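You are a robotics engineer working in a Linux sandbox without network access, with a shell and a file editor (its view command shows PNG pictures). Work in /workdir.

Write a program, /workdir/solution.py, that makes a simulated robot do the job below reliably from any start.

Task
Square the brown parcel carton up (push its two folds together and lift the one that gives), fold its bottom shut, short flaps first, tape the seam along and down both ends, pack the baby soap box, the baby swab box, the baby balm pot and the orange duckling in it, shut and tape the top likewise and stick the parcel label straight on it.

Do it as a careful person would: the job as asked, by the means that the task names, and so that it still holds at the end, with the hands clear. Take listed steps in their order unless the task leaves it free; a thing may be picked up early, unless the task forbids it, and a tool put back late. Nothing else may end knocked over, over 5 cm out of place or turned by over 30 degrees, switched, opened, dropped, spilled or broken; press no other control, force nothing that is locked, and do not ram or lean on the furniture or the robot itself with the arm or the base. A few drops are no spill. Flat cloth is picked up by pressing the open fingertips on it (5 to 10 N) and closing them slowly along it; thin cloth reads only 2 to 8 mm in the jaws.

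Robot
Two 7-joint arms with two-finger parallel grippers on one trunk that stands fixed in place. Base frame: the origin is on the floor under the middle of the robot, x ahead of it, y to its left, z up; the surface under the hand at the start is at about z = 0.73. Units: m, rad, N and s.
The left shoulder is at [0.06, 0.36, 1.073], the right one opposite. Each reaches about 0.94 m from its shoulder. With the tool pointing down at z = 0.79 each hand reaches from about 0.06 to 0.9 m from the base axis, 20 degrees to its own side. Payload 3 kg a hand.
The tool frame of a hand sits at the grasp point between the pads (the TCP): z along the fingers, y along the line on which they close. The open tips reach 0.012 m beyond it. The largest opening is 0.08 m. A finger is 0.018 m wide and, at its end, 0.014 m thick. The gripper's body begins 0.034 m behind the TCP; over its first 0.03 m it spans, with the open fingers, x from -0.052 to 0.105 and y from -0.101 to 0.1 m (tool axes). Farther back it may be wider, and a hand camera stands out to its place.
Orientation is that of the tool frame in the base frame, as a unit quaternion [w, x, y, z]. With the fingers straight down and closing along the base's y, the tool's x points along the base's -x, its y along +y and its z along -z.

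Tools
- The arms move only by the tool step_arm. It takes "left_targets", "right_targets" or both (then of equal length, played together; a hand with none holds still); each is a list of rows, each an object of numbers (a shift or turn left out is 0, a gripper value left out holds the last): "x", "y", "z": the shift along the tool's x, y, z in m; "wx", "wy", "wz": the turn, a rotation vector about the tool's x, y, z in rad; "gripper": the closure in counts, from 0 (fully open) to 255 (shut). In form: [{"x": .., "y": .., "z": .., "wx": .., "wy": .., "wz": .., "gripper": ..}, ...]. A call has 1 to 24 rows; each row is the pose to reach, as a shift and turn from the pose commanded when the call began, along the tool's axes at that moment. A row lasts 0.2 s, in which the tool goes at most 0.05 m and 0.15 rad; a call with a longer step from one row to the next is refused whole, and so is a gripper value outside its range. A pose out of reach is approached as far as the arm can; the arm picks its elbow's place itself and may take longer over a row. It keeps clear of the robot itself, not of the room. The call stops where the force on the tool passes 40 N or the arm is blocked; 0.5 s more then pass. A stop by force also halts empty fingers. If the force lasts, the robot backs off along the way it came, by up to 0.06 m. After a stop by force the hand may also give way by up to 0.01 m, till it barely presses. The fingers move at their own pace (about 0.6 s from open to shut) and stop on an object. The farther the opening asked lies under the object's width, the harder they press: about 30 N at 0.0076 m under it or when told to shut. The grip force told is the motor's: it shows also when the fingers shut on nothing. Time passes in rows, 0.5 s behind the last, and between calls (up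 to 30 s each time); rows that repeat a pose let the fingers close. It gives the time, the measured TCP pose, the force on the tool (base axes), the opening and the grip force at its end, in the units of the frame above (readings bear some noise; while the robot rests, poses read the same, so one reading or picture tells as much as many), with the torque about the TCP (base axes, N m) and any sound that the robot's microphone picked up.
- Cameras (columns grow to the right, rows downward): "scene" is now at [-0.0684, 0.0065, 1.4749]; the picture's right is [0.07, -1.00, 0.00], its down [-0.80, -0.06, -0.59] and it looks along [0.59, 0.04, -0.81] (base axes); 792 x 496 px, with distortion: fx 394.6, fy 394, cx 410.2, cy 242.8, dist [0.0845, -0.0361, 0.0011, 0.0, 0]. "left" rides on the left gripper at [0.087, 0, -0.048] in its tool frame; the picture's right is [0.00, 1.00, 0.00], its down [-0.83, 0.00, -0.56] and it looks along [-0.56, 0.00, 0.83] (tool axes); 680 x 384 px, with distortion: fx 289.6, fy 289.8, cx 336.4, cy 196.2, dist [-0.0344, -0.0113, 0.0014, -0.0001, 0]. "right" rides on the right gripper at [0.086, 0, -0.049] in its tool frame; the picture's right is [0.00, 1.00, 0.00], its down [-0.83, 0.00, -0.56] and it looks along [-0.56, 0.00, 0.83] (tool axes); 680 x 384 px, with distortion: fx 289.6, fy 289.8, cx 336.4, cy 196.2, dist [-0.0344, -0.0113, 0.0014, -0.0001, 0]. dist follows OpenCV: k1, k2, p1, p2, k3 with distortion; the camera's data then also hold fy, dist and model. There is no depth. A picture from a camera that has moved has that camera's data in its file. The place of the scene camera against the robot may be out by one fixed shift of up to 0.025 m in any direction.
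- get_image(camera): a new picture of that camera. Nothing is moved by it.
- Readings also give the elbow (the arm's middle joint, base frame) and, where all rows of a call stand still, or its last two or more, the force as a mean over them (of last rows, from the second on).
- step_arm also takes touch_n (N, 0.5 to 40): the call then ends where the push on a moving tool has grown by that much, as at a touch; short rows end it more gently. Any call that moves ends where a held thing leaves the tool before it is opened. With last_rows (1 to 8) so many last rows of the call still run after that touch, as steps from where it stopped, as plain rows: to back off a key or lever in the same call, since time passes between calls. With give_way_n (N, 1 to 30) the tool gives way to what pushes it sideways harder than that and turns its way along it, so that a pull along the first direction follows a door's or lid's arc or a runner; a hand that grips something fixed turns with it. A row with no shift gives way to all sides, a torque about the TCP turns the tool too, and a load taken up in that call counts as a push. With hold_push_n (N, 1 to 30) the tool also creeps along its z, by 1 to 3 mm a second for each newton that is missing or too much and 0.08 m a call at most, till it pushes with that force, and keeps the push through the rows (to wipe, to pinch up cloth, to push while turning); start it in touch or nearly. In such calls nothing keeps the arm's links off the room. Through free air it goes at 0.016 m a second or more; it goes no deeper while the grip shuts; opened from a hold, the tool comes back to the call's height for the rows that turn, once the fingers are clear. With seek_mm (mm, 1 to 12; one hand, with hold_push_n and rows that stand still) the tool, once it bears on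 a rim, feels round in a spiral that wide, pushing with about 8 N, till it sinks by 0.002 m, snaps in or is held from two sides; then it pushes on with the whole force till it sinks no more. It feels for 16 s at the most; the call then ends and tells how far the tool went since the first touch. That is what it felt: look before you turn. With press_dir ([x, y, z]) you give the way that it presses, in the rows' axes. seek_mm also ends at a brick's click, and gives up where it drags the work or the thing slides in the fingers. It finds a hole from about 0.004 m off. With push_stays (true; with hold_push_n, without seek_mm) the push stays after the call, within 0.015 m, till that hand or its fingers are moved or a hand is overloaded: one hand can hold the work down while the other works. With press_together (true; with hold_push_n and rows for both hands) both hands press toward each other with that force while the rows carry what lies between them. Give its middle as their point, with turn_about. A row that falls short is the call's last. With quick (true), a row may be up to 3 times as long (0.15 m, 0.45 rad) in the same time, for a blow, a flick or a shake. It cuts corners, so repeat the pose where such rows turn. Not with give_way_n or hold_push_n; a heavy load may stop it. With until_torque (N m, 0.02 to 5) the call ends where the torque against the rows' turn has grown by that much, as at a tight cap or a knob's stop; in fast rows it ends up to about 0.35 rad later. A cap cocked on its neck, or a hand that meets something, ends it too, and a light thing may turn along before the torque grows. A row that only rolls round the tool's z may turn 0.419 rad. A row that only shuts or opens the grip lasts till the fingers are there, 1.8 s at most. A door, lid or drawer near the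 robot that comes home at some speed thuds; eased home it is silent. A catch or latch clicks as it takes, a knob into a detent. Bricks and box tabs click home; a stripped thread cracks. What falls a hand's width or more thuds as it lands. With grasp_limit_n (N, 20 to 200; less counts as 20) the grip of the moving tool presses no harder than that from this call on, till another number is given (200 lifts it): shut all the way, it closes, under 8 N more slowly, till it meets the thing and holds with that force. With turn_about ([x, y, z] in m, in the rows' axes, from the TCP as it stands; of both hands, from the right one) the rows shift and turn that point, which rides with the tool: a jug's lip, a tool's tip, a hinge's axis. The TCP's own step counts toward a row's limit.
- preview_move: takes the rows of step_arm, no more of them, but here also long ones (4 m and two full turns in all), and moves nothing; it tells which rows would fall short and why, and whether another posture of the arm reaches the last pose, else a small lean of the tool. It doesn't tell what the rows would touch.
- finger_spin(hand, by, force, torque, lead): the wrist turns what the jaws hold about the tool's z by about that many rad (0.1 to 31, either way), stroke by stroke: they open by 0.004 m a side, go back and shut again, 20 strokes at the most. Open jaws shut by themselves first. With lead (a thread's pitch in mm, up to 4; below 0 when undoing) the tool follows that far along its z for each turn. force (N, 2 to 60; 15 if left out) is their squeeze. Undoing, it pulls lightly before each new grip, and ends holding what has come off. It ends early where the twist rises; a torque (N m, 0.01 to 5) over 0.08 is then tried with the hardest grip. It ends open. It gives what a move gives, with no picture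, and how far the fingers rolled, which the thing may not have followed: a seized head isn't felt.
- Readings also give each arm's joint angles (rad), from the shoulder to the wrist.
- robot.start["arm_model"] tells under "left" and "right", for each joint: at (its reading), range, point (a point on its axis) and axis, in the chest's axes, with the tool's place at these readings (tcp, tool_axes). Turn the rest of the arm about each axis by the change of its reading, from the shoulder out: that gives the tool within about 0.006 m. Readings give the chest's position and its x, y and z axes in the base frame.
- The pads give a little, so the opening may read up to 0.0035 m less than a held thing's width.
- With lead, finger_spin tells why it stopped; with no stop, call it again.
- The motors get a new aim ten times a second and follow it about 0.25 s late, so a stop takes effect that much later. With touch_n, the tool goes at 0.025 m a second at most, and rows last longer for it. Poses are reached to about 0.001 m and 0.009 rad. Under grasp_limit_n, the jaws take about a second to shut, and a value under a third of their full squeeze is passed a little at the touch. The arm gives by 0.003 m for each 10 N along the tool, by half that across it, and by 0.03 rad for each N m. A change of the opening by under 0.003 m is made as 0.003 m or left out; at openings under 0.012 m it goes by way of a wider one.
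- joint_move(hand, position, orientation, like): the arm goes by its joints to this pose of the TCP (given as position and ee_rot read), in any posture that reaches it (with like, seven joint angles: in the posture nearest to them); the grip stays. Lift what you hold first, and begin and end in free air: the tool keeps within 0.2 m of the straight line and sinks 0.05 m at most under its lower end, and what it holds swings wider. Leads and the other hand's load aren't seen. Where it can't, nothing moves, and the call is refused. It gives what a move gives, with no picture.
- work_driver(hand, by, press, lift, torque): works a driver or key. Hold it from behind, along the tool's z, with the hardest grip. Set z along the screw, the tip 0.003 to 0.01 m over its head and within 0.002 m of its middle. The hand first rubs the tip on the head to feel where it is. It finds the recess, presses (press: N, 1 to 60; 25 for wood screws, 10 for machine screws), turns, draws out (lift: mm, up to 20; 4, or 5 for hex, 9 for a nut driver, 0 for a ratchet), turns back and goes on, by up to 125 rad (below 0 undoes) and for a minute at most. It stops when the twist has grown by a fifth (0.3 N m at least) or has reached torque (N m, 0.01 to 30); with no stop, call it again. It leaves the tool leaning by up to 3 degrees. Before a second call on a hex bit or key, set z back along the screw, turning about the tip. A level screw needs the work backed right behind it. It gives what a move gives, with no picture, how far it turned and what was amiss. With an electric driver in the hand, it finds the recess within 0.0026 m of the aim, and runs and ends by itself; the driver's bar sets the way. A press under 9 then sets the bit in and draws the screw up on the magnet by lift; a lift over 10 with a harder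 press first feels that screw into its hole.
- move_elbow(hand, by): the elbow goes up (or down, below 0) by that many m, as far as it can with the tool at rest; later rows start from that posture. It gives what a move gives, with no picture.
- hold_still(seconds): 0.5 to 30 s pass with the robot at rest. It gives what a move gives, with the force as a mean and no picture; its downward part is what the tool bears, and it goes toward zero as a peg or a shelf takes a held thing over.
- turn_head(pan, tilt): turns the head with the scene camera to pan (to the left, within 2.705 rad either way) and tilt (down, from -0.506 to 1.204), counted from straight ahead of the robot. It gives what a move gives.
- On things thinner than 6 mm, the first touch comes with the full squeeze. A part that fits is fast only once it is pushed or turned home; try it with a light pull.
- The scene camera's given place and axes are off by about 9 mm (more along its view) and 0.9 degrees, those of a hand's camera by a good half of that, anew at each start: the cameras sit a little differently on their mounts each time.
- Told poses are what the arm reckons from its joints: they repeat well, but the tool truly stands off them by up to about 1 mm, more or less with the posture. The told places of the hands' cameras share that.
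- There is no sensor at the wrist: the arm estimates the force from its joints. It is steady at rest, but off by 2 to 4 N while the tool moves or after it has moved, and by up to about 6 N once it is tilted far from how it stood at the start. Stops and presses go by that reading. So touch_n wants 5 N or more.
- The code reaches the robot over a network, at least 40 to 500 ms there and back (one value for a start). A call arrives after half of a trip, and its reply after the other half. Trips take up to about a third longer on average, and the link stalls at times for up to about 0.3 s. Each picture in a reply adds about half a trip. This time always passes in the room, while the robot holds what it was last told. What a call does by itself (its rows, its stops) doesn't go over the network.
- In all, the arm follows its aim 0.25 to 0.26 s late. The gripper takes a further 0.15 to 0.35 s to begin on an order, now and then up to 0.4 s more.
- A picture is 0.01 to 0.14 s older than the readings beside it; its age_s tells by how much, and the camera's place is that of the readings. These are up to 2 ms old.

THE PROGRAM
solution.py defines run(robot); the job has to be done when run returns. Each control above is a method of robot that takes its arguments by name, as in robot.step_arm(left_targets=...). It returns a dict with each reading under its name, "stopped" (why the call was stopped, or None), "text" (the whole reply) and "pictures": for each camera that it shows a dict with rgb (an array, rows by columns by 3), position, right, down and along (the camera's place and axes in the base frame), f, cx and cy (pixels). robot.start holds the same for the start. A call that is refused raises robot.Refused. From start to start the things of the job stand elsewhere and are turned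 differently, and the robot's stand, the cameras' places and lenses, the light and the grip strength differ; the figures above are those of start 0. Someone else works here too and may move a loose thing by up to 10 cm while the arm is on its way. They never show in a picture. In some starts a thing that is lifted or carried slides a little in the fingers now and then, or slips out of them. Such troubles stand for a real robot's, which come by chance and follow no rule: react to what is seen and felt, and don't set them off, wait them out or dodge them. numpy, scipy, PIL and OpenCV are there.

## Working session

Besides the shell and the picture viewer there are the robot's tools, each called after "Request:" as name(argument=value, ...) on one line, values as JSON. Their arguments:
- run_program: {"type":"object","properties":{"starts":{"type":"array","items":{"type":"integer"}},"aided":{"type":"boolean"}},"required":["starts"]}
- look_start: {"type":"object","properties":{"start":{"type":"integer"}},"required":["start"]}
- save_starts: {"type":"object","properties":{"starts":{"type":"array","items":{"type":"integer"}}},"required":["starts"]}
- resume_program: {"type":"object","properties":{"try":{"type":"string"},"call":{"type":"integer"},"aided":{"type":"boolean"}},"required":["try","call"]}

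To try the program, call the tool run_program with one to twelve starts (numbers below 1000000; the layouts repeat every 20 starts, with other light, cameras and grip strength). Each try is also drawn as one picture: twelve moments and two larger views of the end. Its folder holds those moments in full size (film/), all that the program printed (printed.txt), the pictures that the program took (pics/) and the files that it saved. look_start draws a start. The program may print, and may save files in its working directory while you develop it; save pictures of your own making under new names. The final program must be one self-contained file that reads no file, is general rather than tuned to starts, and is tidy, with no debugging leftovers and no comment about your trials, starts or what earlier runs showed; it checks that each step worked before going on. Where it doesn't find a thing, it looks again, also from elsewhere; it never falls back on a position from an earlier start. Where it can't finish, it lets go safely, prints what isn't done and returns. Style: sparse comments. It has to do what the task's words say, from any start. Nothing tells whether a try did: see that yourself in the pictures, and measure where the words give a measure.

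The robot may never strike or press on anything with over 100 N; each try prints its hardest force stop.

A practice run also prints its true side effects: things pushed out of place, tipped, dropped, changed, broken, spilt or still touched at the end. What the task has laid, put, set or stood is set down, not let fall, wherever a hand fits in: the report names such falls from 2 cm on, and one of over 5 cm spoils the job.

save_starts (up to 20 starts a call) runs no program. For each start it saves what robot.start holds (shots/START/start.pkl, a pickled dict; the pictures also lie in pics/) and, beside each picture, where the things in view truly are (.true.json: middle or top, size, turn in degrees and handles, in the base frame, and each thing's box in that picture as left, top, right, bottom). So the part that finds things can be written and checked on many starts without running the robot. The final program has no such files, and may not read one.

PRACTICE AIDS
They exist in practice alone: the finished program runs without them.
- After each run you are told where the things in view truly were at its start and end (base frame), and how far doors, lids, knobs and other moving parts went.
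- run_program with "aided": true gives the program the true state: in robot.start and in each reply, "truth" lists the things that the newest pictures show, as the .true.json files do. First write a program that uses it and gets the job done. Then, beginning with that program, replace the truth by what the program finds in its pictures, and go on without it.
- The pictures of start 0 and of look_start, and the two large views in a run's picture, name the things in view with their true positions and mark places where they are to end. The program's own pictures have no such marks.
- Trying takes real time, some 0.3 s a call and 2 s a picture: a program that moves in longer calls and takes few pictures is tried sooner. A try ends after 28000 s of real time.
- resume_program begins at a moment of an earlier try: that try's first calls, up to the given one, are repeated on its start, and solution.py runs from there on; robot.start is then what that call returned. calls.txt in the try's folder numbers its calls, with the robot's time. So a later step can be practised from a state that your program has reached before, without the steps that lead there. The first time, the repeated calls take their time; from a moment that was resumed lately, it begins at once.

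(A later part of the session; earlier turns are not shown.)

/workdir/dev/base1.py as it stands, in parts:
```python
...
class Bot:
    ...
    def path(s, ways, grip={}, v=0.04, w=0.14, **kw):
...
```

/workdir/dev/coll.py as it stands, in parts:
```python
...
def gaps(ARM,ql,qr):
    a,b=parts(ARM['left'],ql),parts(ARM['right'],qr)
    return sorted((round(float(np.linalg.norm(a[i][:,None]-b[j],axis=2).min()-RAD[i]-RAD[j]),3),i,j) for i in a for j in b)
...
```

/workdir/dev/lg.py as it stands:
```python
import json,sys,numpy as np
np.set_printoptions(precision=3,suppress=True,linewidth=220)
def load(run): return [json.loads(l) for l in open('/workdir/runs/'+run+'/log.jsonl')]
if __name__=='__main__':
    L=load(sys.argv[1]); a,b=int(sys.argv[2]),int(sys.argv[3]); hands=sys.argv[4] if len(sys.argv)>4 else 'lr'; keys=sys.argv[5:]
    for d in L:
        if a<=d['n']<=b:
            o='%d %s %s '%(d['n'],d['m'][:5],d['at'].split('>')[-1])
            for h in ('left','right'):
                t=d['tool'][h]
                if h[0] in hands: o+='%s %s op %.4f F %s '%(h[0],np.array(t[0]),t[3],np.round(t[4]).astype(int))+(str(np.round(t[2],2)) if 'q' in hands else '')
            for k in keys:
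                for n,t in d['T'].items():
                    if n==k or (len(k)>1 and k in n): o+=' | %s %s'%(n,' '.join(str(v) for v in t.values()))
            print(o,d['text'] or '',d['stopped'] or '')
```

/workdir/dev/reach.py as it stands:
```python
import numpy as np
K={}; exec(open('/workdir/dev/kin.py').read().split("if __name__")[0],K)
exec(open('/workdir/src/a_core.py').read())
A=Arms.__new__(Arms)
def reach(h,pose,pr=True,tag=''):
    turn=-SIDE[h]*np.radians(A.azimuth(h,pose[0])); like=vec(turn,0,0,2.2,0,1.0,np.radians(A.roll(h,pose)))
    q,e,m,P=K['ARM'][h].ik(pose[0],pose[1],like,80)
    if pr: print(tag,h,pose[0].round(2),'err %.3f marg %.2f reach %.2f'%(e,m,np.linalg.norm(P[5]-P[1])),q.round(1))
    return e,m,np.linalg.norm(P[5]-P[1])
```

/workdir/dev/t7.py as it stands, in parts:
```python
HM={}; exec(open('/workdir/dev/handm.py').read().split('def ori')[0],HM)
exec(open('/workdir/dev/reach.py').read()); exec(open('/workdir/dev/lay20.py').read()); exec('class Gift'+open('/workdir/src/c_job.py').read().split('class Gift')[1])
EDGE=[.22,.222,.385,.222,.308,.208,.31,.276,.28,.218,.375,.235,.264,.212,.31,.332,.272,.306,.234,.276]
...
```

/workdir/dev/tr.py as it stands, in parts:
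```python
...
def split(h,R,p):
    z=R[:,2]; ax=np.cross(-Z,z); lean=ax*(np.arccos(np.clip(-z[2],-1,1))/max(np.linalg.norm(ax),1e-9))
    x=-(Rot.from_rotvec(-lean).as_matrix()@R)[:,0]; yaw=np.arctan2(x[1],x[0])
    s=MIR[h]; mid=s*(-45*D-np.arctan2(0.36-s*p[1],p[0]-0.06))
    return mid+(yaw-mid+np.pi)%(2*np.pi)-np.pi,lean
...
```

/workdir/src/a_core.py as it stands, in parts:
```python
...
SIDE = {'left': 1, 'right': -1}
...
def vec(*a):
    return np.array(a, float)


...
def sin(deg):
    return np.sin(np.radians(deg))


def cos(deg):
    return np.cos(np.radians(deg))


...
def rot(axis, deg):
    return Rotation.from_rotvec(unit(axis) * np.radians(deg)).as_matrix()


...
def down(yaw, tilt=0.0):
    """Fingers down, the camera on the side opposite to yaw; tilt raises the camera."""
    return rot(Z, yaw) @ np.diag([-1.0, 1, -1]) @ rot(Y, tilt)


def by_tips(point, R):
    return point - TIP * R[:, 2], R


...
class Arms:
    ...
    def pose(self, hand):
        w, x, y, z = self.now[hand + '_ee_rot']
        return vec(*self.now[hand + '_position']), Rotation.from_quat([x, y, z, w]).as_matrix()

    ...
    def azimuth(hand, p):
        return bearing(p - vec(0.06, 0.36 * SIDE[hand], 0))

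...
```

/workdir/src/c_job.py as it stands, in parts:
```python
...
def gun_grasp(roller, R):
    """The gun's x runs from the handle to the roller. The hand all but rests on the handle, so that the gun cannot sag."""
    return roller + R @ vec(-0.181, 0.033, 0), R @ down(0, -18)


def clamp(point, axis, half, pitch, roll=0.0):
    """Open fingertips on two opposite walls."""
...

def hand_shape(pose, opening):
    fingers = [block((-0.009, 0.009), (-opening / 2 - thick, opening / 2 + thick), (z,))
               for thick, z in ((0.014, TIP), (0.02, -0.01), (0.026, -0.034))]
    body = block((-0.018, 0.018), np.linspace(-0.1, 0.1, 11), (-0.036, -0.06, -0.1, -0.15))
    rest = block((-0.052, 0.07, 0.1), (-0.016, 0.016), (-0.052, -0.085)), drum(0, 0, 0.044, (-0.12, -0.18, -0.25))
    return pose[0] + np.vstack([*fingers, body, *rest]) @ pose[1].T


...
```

```bash
cd /workdir; python3 dev/lg.py 076_start10 625 648 l label | cut -c1-170;  python3 dev/lg.py 076_start19 614 626 l label | cut -c1-170; ls runs/076_start10/pics | tail -24 | grep png; cat dev/mont.py; python3 -c "
import json,glob
for f in glob.glob('shots/0/pics/*scene.true.json'):
    j=json.load(open(f))
    for t in j:
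        if 'label' in t['name']: print(t)"
```

```text
625 step_ lay_label:1267 l [0.641 0.087 0.81 ] op 0.0326 F [0 4 0]  | parcel label [0.734, 0.09, 0.805] -88.0 0 | label feeder [0.76, 0.091, 0.767] -88.0 0  
626 get_i snap:627 l [0.641 0.087 0.81 ] op 0.0326 F [0 4 0]  | parcel label [0.734, 0.09, 0.805] -88.0 0 | label feeder [0.76, 0.091, 0.767] -88.0 0  
627 get_i snap:627 l [0.641 0.087 0.81 ] op 0.0326 F [0 4 0]  | parcel label [0.734, 0.09, 0.805] -88.0 0 | label feeder [0.76, 0.091, 0.767] -88.0 0  
628 step_ lay_label:1269 l [0.686 0.089 0.809] op 0.0326 F [-1  4  0]  | parcel label [0.734, 0.09, 0.805] -88.0 0 | label feeder [0.76, 0.091, 0.767] -88.0 0  
629 step_ lay_label:1270 l [0.687 0.089 0.824] op 0.0032 F [-6 10 28]  | parcel label [0.737, 0.091, 0.815] -87.0 0 | label feeder [0.76, 0.091, 0.767] -88.0 0  
630 step_ lay_label:1271 l [0.601 0.085 0.894] op 0.0002 F [ 0  4 -1]  | parcel label [0.635, 0.087, 0.847] -87.0 56 | label feeder [0.76, 0.091, 0.767] -88.0 0  
631 step_ lay_label:1272 l [0.6   0.086 1.   ] op 0.0002 F [ 0  4 -1]  | parcel label [0.636, 0.087, 0.954] -87.0 54 | label feeder [0.76, 0.091, 0.767] -88.0 0  
632 step_ lay_label:1272 l [ 0.491 -0.171  0.956] op 0.0002 F [0 4 0]  | parcel label [0.526, -0.171, 0.908] -89.0 57 | label feeder [0.76, 0.091, 0.767] -88.0 0  
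633 get_i snap:627 l [ 0.491 -0.171  0.956] op 0.0002 F [0 4 0]  | parcel label [0.527, -0.171, 0.909] -90.0 55 | label feeder [0.76, 0.091, 0.767] -88.0 0  
634 get_i snap:627 l [ 0.491 -0.171  0.956] op 0.0002 F [0 4 0]  | parcel label [0.526, -0.171, 0.909] -90.0 55 | label feeder [0.76, 0.091, 0.767] -88.0 0  
635 step_ lay_label:1274 l [ 0.457 -0.17   0.876] op 0.0004 F [ 4  7 16]  | parcel label [0.499, -0.17, 0.87] -89.0 52 | label feeder [0.76, 0.091, 0.767] -88.0 0  
636 joint lay_label:1276 l [ 0.456 -0.17   0.876] op 0.0004 F [ 3  8 17]  | parcel label [0.494, -0.171, 0.874] -89.0 51 | label feeder [0.76, 0.091, 0.767] -88.0 0  
637 step_ lay_label:1276 l [ 0.456 -0.171  0.876] op 0.0004 F [ 3  7 16]  | parcel label [0.494, -0.171, 0.874] -90.0 51 | label feeder [0.76, 0.091, 0.767] -88.0 0  
638 step_ lay_label:1277 l [ 0.457 -0.171  0.876] op 0.0004 F [ 4  5 15]  | parcel label [0.494, -0.171, 0.874] -90.0 52 | label feeder [0.76, 0.091, 0.767] -88.0 0  
639 step_ lay_label:1278 l [ 0.457 -0.171  0.875] op 0.0004 F [ 4  7 15]  | parcel label [0.493, -0.171, 0.874] -89.0 52 | label feeder [0.76, 0.091, 0.767] -88.0 0  
640 step_ lay_label:1279 l [ 0.456 -0.171  0.876] op 0.0172 F [-1  4  0]  | parcel label [0.495, -0.171, 0.868] -89.0 9 | label feeder [0.76, 0.091, 0.767] -88.0 0  
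641 step_ lay_label:1280 l [ 0.386 -0.171  0.916] op 0.0172 F [1 3 0]  | parcel label [0.472, -0.17, 0.846] -90.0 2 | label feeder [0.76, 0.091, 0.767] -88.0 0  
642 step_ lay_label:1281 l [0.386 0.079 0.916] op 0.0172 F [0 3 0]  | parcel label [0.473, -0.17, 0.846] -90.0 2 | label feeder [0.76, 0.091, 0.767] -88.0 0  
643 step_ lay_label:1282 l [0.386 0.079 1.081] op 0.0172 F [ 0  4 -1]  | parcel label [0.473, -0.17, 0.846] -90.0 2 | label feeder [0.76, 0.091, 0.767] -88.0 0  
644 joint lay_label:1282 l [0.42 0.5  1.12] op 0.0172 F [0 2 0]  | parcel label [0.473, -0.17, 0.846] -90.0 2 | label feeder [0.76, 0.091, 0.767] -88.0 0  
645 step_ lay_label:1283 l [0.421 0.5   1.12 ] op 0.0172 F [0 1 0]  | parcel label [0.473, -0.17, 0.845] -90.0 0 | label feeder [0.76, 0.091, 0.767] -88.0 0  
646 step_ lay_label:1283 l [0.421 0.5   1.12 ] op 0.0172 F [0 1 0]  | parcel label [0.473, -0.17, 0.845] -90.0 0 | label feeder [0.76, 0.091, 0.767] -88.0 0  
647 step_ lay_label:1284 l [0.421 0.5   1.12 ] op 0.0172 F [-1  1  0]  | parcel label [0.473, -0.17, 0.845] -90.0 0  
648 joint lay_label:1284 l [0.421 0.5   1.12 ] op 0.0172 F [ 0  2 -1]  | parcel label [0.473, -0.17, 0.845] -90.0 0  
614 step_ lay_label:1267 l [0.587 0.111 0.809] op 0.0326 F [ 1 -3 -1]  | parcel label [0.673, 0.147, 0.805] -67.0 0 | label feeder [0.696, 0.158, 0.767] -67.0 0  
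615 get_i snap:627 l [0.587 0.111 0.809] op 0.0326 F [ 1 -3 -1]  | parcel label [0.673, 0.147, 0.805] -67.0 0 | label feeder [0.696, 0.158, 0.767] -67.0 0  
616 get_i snap:627 l [0.587 0.111 0.809] op 0.0326 F [ 1 -3 -1]  | parcel label [0.673, 0.147, 0.805] -67.0 0 | label feeder [0.696, 0.158, 0.767] -67.0 0  
617 step_ lay_label:1269 l [0.628 0.129 0.809] op 0.0326 F [ 0 -2 -2]  | parcel label [0.673, 0.147, 0.805] -67.0 0 | label feeder [0.696, 0.158, 0.767] -67.0 0  
618 step_ lay_label:1270 l [0.627 0.128 0.816] op 0.0086 F [-6  2 13]  | parcel label [0.673, 0.148, 0.81] -67.0 0 | label feeder [0.697, 0.158, 0.767] -67.0 0  
619 step_ lay_label:1271 l [0.55  0.096 0.894] op 0.0003 F [ 0 -1 -3]  | parcel label [0.582, 0.108, 0.848] -68.0 56 | label feeder [0.696, 0.158, 0.767] -67.0 0  
620 step_ lay_label:1272 l [0.55  0.097 1.   ] op 0.0003 F [-2 -3 -2]  | parcel label [0.583, 0.109, 0.955] -68.0 53 | label feeder [0.696, 0.158, 0.767] -67.0 0  
621 step_ lay_label:1272 l [ 0.475 -0.131  0.956] op 0.0003 F [0 0 0]  | parcel label [0.509, -0.132, 0.909] -91.0 56 | label feeder [0.696, 0.158, 0.767] -67.0 0  
622 get_i snap:627 l [ 0.475 -0.131  0.956] op 0.0003 F [0 0 0]  | parcel label [0.51, -0.132, 0.91] -91.0 54 | label feeder [0.696, 0.158, 0.767] -67.0 0  
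623 get_i snap:627 l [ 0.475 -0.131  0.956] op 0.0003 F [0 0 0]  | parcel label [0.51, -0.132, 0.91] -91.0 55 | label feeder [0.696, 0.158, 0.767] -67.0 0  
624 step_ lay_label:1274 l [ 0.439 -0.131  0.873] op 0.0016 F [ 1 -1 10]  | parcel label [0.49, -0.132, 0.859] -91.0 1 | label feeder [0.696, 0.158, 0.767] -67.0 0  
625 joint lay_label:1276 l [ 0.439 -0.131  0.873] op 0.0016 F [ 1  0 10]  | parcel label [0.49, -0.132, 0.858] -91.0 1 | label feeder [0.696, 0.158, 0.767] -67.0 0  
626 step_ lay_label:1276 l [ 0.439 -0.131  0.873] op 0.0016 F [ 1  0 10]  | parcel label [0.49, -0.132, 0.858] -91.0 1 | label feeder [0.696, 0.158, 0.767] -67.0 0  
668_right.png
673_left.png
677_left.png
678_scene.png
684_left.png
685_scene.png
702_right.png
704_right.png
707_right.png
711_right.png
712_scene.png
723_right.png
import sys,cv2,numpy as np
# mont.py out cols scale [rot] files...
out=sys.argv[1]; cols=int(sys.argv[2]); sc=float(sys.argv[3]); fs=sys.argv[4:]
ims=[]
for f in fs:
    r=f.endswith(':r'); f=f[:-2] if r else f
    im=cv2.imread(f)
    if r: im=im[::-1,::-1].copy()
    im=cv2.resize(im,None,fx=sc,fy=sc,interpolation=cv2.INTER_CUBIC if sc>1 else cv2.INTER_AREA)
    cv2.putText(im,f.split('/')[-1][:-4],(4,14),0,0.5,(0,255,255),1)
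    ims.append(im)
H=max(i.shape[0] for i in ims);W=max(i.shape[1] for i in ims)
rows=(len(ims)+cols-1)//cols
G=np.zeros((rows*H,cols*W,3),np.uint8)
for k,i in enumerate(ims): G[k//cols*H:k//cols*H+i.shape[0],k%cols*W:k%cols*W+i.shape[1]]=i
cv2.imwrite(out,G)Traceback (most recent call last):
  File "<string>", line 6, in <module>
    if 'label' in t['name']: print(t)
                  ~^^^^^^^^
TypeError: string indices must be integers, not 'str'
```

```bash
cd /workdir; cat > dev/x4.py <<'E'
exec(open('/workdir/dev/reach.py').read()); import sys; sys.path.insert(0,'/workdir/dev'); from coll import gaps
exec(open('/workdir/src/c_job.py').read().split('def hand_shape')[0])
def ik(h,pose,like=None):
    turn=-SIDE[h]*np.radians(A.azimuth(h,pose[0])); like=vec(turn,0,0,2.2,0,1.0,np.radians(A.roll(h,pose))) if like is None else vec(*like)
    return K['ARM'][h].ik(pose[0],pose[1],like,60)
for b in (25,16):
  spot=vec(.06,-.36,0)+.447*rot(Z,b)@X
  for dy in (9,4):
    u=rot(Z,b+dy)@X; n=np.cross(Z,u); top=spot+0.9185*Z
    def gun(x,z,lean):
        handle=Z*cos(lean)-u*sin(lean); return gun_grasp(top+x*u+z*Z,np.column_stack([-handle,np.cross(n,handle),-n]))
    QR=[ik('right',gun(*w),(0.05,0.7,0.09,1.3,1,1.8,1.2))[0] for w in ((.13,-.048,-18),(.108,-.006,-18),(.08,.013,14))]
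    print('b',b,'dy',dy)
    for x,pitch,roll,flip in ((-.085,0,0,0),(-.085,15,0,0),(-.085,-15,0,0),(-.085,-25,0,0),(-.06,0,0,0),(-.085,0,6,0),(-.085,0,10,0),(-.085,0,15,0),(-.07,0,10,0),(-.095,12,10,0)):
        R=rot(u,-roll)@down(b+dy,pitch); q,e,m,P=ik('left',by_tips(top+x*u-0.008*Z,R))
        print('   ',x,pitch,roll,'e %.3f'%e,[gaps(K['ARM'],q,r)[0] for r in QR])
print('turn')
for spot in (vec(.46,-.16,0),vec(.46,-.25,0),vec(.5,-.21,0)):
  for l,r in ((0,0),(15,0),(12,-12),(15,-15)):
    o=[]
    for ax in (180,165,150,135):
        f=np.interp(ax,(120,180),(0,1))
        ql=ik('left',clamp(spot+0.895*Z,ax,.08,72,l*f)['left']); qr=ik('right',clamp(spot+0.895*Z,ax,.08,72,r*f)['right']); o.append((gaps(K['ARM'],ql[0],qr[0])[0][0],round(ql[1]+qr[1],3)))
    print(spot,l,r,str(o).replace('np.float64',''), clamp(spot,180,.08,72,15)['left'][1][:,2].round(2))
E
python3 dev/x4.py
```

```text
b 25 dy 9
    -0.085 0 0 e 0.000 [(-0.018, 'flange', 'fore'), (0.004, 'flange', 'fore'), (0.011, 'w6', 'hand')]
    -0.085 15 0 e 0.000 [(0.002, 'flange', 'fore'), (0.019, 'flange', 'fore'), (-0.021, 'w6', 'hand')]
    -0.085 -15 0 e 0.000 [(-0.021, 'flange', 'fore'), (0.003, 'flange', 'fore'), (0.048, 'flange', 'fore')]
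    -0.085 -25 0 e 0.000 [(-0.036, 'flange', 'upper'), (-0.008, 'flange', 'upper'), (0.062, 'flange', 'fore')]
    -0.06 0 0 e 0.000 [(-0.011, 'flange', 'fore'), (0.005, 'flange', 'fore'), (-0.006, 'w6', 'hand')]
    -0.085 0 6 e 0.000 [(0.007, 'flange', 'fore'), (0.024, 'flange', 'fore'), (0.027, 'w6', 'hand')]
    -0.085 0 10 e 0.000 [(0.025, 'flange', 'fore'), (0.04, 'flange', 'fore'), (0.039, 'w6', 'hand')]
    -0.085 0 15 e 0.000 [(0.047, 'flange', 'fore'), (0.061, 'flange', 'fore'), (0.053, 'flange', 'hand')]
    -0.07 0 10 e 0.000 [(0.027, 'flange', 'fore'), (0.044, 'flange', 'fore'), (0.031, 'flange', 'hand')]
    -0.095 12 10 e 0.000 [(0.037, 'flange', 'fore'), (0.051, 'flange', 'fore'), (0.021, 'w6', 'hand')]
b 25 dy 4
    -0.085 0 0 e 0.000 [(0.0, 'flange', 'fore'), (0.019, 'flange', 'fore'), (0.011, 'w6', 'hand')]
    -0.085 15 0 e 0.000 [(0.017, 'flange', 'fore'), (0.031, 'flange', 'fore'), (-0.021, 'w6', 'hand')]
    -0.085 -15 0 e 0.000 [(-0.001, 'flange', 'fore'), (0.021, 'flange', 'fore'), (0.055, 'flange', 'fore')]
    -0.085 -25 0 e 0.000 [(-0.018, 'flange', 'upper'), (0.007, 'flange', 'upper'), (0.07, 'flange', 'fore')]
    -0.06 0 0 e 0.000 [(0.007, 'flange', 'fore'), (0.02, 'flange', 'fore'), (-0.006, 'w6', 'hand')]
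    -0.085 0 6 e 0.000 [(0.025, 'flange', 'fore'), (0.042, 'flange', 'fore'), (0.027, 'w6', 'hand')]
    -0.085 0 10 e 0.000 [(0.043, 'flange', 'fore'), (0.058, 'flange', 'fore'), (0.039, 'w6', 'hand')]
    -0.085 0 15 e 0.000 [(0.065, 'flange', 'fore'), (0.079, 'flange', 'fore'), (0.053, 'flange', 'hand')]
    -0.07 0 10 e 0.000 [(0.045, 'flange', 'fore'), (0.06, 'flange', 'fore'), (0.031, 'flange', 'hand')]
    -0.095 12 10 e 0.000 [(0.053, 'flange', 'fore'), (0.067, 'flange', 'fore'), (0.021, 'w6', 'hand')]
b 16 dy 9
    -0.085 0 0 e 0.000 [(-0.02, 'flange', 'fore'), (0.002, 'flange', 'fore'), (0.011, 'w6', 'hand')]
    -0.085 15 0 e 0.000 [(0.0, 'flange', 'fore'), (0.018, 'flange', 'fore'), (-0.021, 'w6', 'hand')]
    -0.085 -15 0 e 0.000 [(-0.022, 'flange', 'fore'), (0.002, 'flange', 'fore'), (0.048, 'flange', 'fore')]
    -0.085 -25 0 e 0.000 [(-0.037, 'flange', 'upper'), (-0.009, 'flange', 'upper'), (0.062, 'flange', 'fore')]
    -0.06 0 0 e 0.000 [(-0.013, 'flange', 'fore'), (0.004, 'flange', 'fore'), (-0.006, 'w6', 'hand')]
    -0.085 0 6 e 0.000 [(0.005, 'flange', 'fore'), (0.023, 'flange', 'fore'), (0.027, 'w6', 'hand')]
    -0.085 0 10 e 0.000 [(0.023, 'flange', 'fore'), (0.038, 'flange', 'fore'), (0.039, 'w6', 'hand')]
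    -0.085 0 15 e 0.000 [(0.045, 'flange', 'fore'), (0.059, 'flange', 'fore'), (0.053, 'flange', 'hand')]
    -0.07 0 10 e 0.000 [(0.025, 'flange', 'fore'), (0.042, 'flange', 'fore'), (0.031, 'flange', 'hand')]
    -0.095 12 10 e 0.000 [(0.035, 'flange', 'fore'), (0.05, 'flange', 'fore'), (0.021, 'w6', 'hand')]
b 16 dy 4
    -0.085 0 0 e 0.000 [(-0.002, 'flange', 'fore'), (0.017, 'flange', 'fore'), (0.011, 'w6', 'hand')]
    -0.085 15 0 e 0.000 [(0.015, 'flange', 'fore'), (0.03, 'flange', 'fore'), (-0.021, 'w6', 'hand')]
    -0.085 -15 0 e 0.000 [(-0.002, 'flange', 'fore'), (0.02, 'flange', 'fore'), (0.054, 'flange', 'fore')]
    -0.085 -25 0 e 0.000 [(-0.019, 'flange', 'upper'), (0.006, 'flange', 'upper'), (0.07, 'flange', 'fore')]
    -0.06 0 0 e 0.000 [(0.005, 'flange', 'fore'), (0.019, 'flange', 'fore'), (-0.006, 'w6', 'hand')]
    -0.085 0 6 e 0.000 [(0.023, 'flange', 'fore'), (0.04, 'flange', 'fore'), (0.027, 'w6', 'hand')]
    -0.085 0 10 e 0.000 [(0.041, 'flange', 'fore'), (0.056, 'flange', 'fore'), (0.039, 'w6', 'hand')]
    -0.085 0 15 e 0.000 [(0.063, 'flange', 'fore'), (0.077, 'flange', 'fore'), (0.053, 'flange', 'hand')]
    -0.07 0 10 e 0.000 [(0.043, 'flange', 'fore'), (0.059, 'flange', 'fore'), (0.031, 'flange', 'hand')]
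    -0.095 12 10 e 0.000 [(0.051, 'flange', 'fore'), (0.065, 'flange', 'fore'), (0.021, 'w6', 'hand')]
turn
[ 0.46 -0.16  0.  ] 0 0 [(0.045, (0.0)), (0.081, (0.0)), (0.111, (0.0)), (0.134, (0.0))] [ 0.31 -0.25 -0.92]
[ 0.46 -0.16  0.  ] 15 0 [(0.086, (0.0)), (0.106, (0.0)), (0.124, (0.0)), (0.139, (0.0))] [ 0.31 -0.25 -0.92]
[ 0.46 -0.16  0.  ] 12 -12 [(0.088, (0.0)), (0.106, (0.0)), (0.123, (0.0)), (0.137, (0.0))] [ 0.31 -0.25 -0.92]
[ 0.46 -0.16  0.  ] 15 -15 [(0.098, (0.0)), (0.112, (0.0)), (0.126, (0.0)), (0.138, (0.0))] [ 0.31 -0.25 -0.92]
[ 0.46 -0.25  0.  ] 0 0 [(0.029, (0.0)), (0.057, (0.0)), (0.088, (0.0)), (0.115, (0.0))] [ 0.31 -0.25 -0.92]
[ 0.46 -0.25  0.  ] 15 0 [(0.064, (0.0)), (0.085, (0.0)), (0.103, (0.0)), (0.122, (0.0))] [ 0.31 -0.25 -0.92]
[ 0.46 -0.25  0.  ] 12 -12 [(0.065, (0.0)), (0.085, (0.0)), (0.103, (0.0)), (0.121, (0.0))] [ 0.31 -0.25 -0.92]
[ 0.46 -0.25  0.  ] 15 -15 [(0.077, (0.0)), (0.093, (0.0)), (0.106, (0.0)), (0.122, (0.0))] [ 0.31 -0.25 -0.92]
[ 0.5  -0.21  0.  ] 0 0 [(0.025, (0.0)), (0.06, (0.0)), (0.096, (0.0)), (0.124, (0.0))] [ 0.31 -0.25 -0.92]
[ 0.5  -0.21  0.  ] 15 0 [(0.065, (0.0)), (0.089, (0.0)), (0.11, (0.0)), (0.13, (0.0))] [ 0.31 -0.25 -0.92]
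[ 0.5  -0.21  0.  ] 12 -12 [(0.067, (0.0)), (0.091, (0.0)), (0.11, (0.0)), (0.128, (0.0))] [ 0.31 -0.25 -0.92]
[ 0.5  -0.21  0.  ] 15 -15 [(0.081, (0.0)), (0.098, (0.0)), (0.113, (0.0)), (0.13, (0.0))] [ 0.31 -0.25 -0.92]
```

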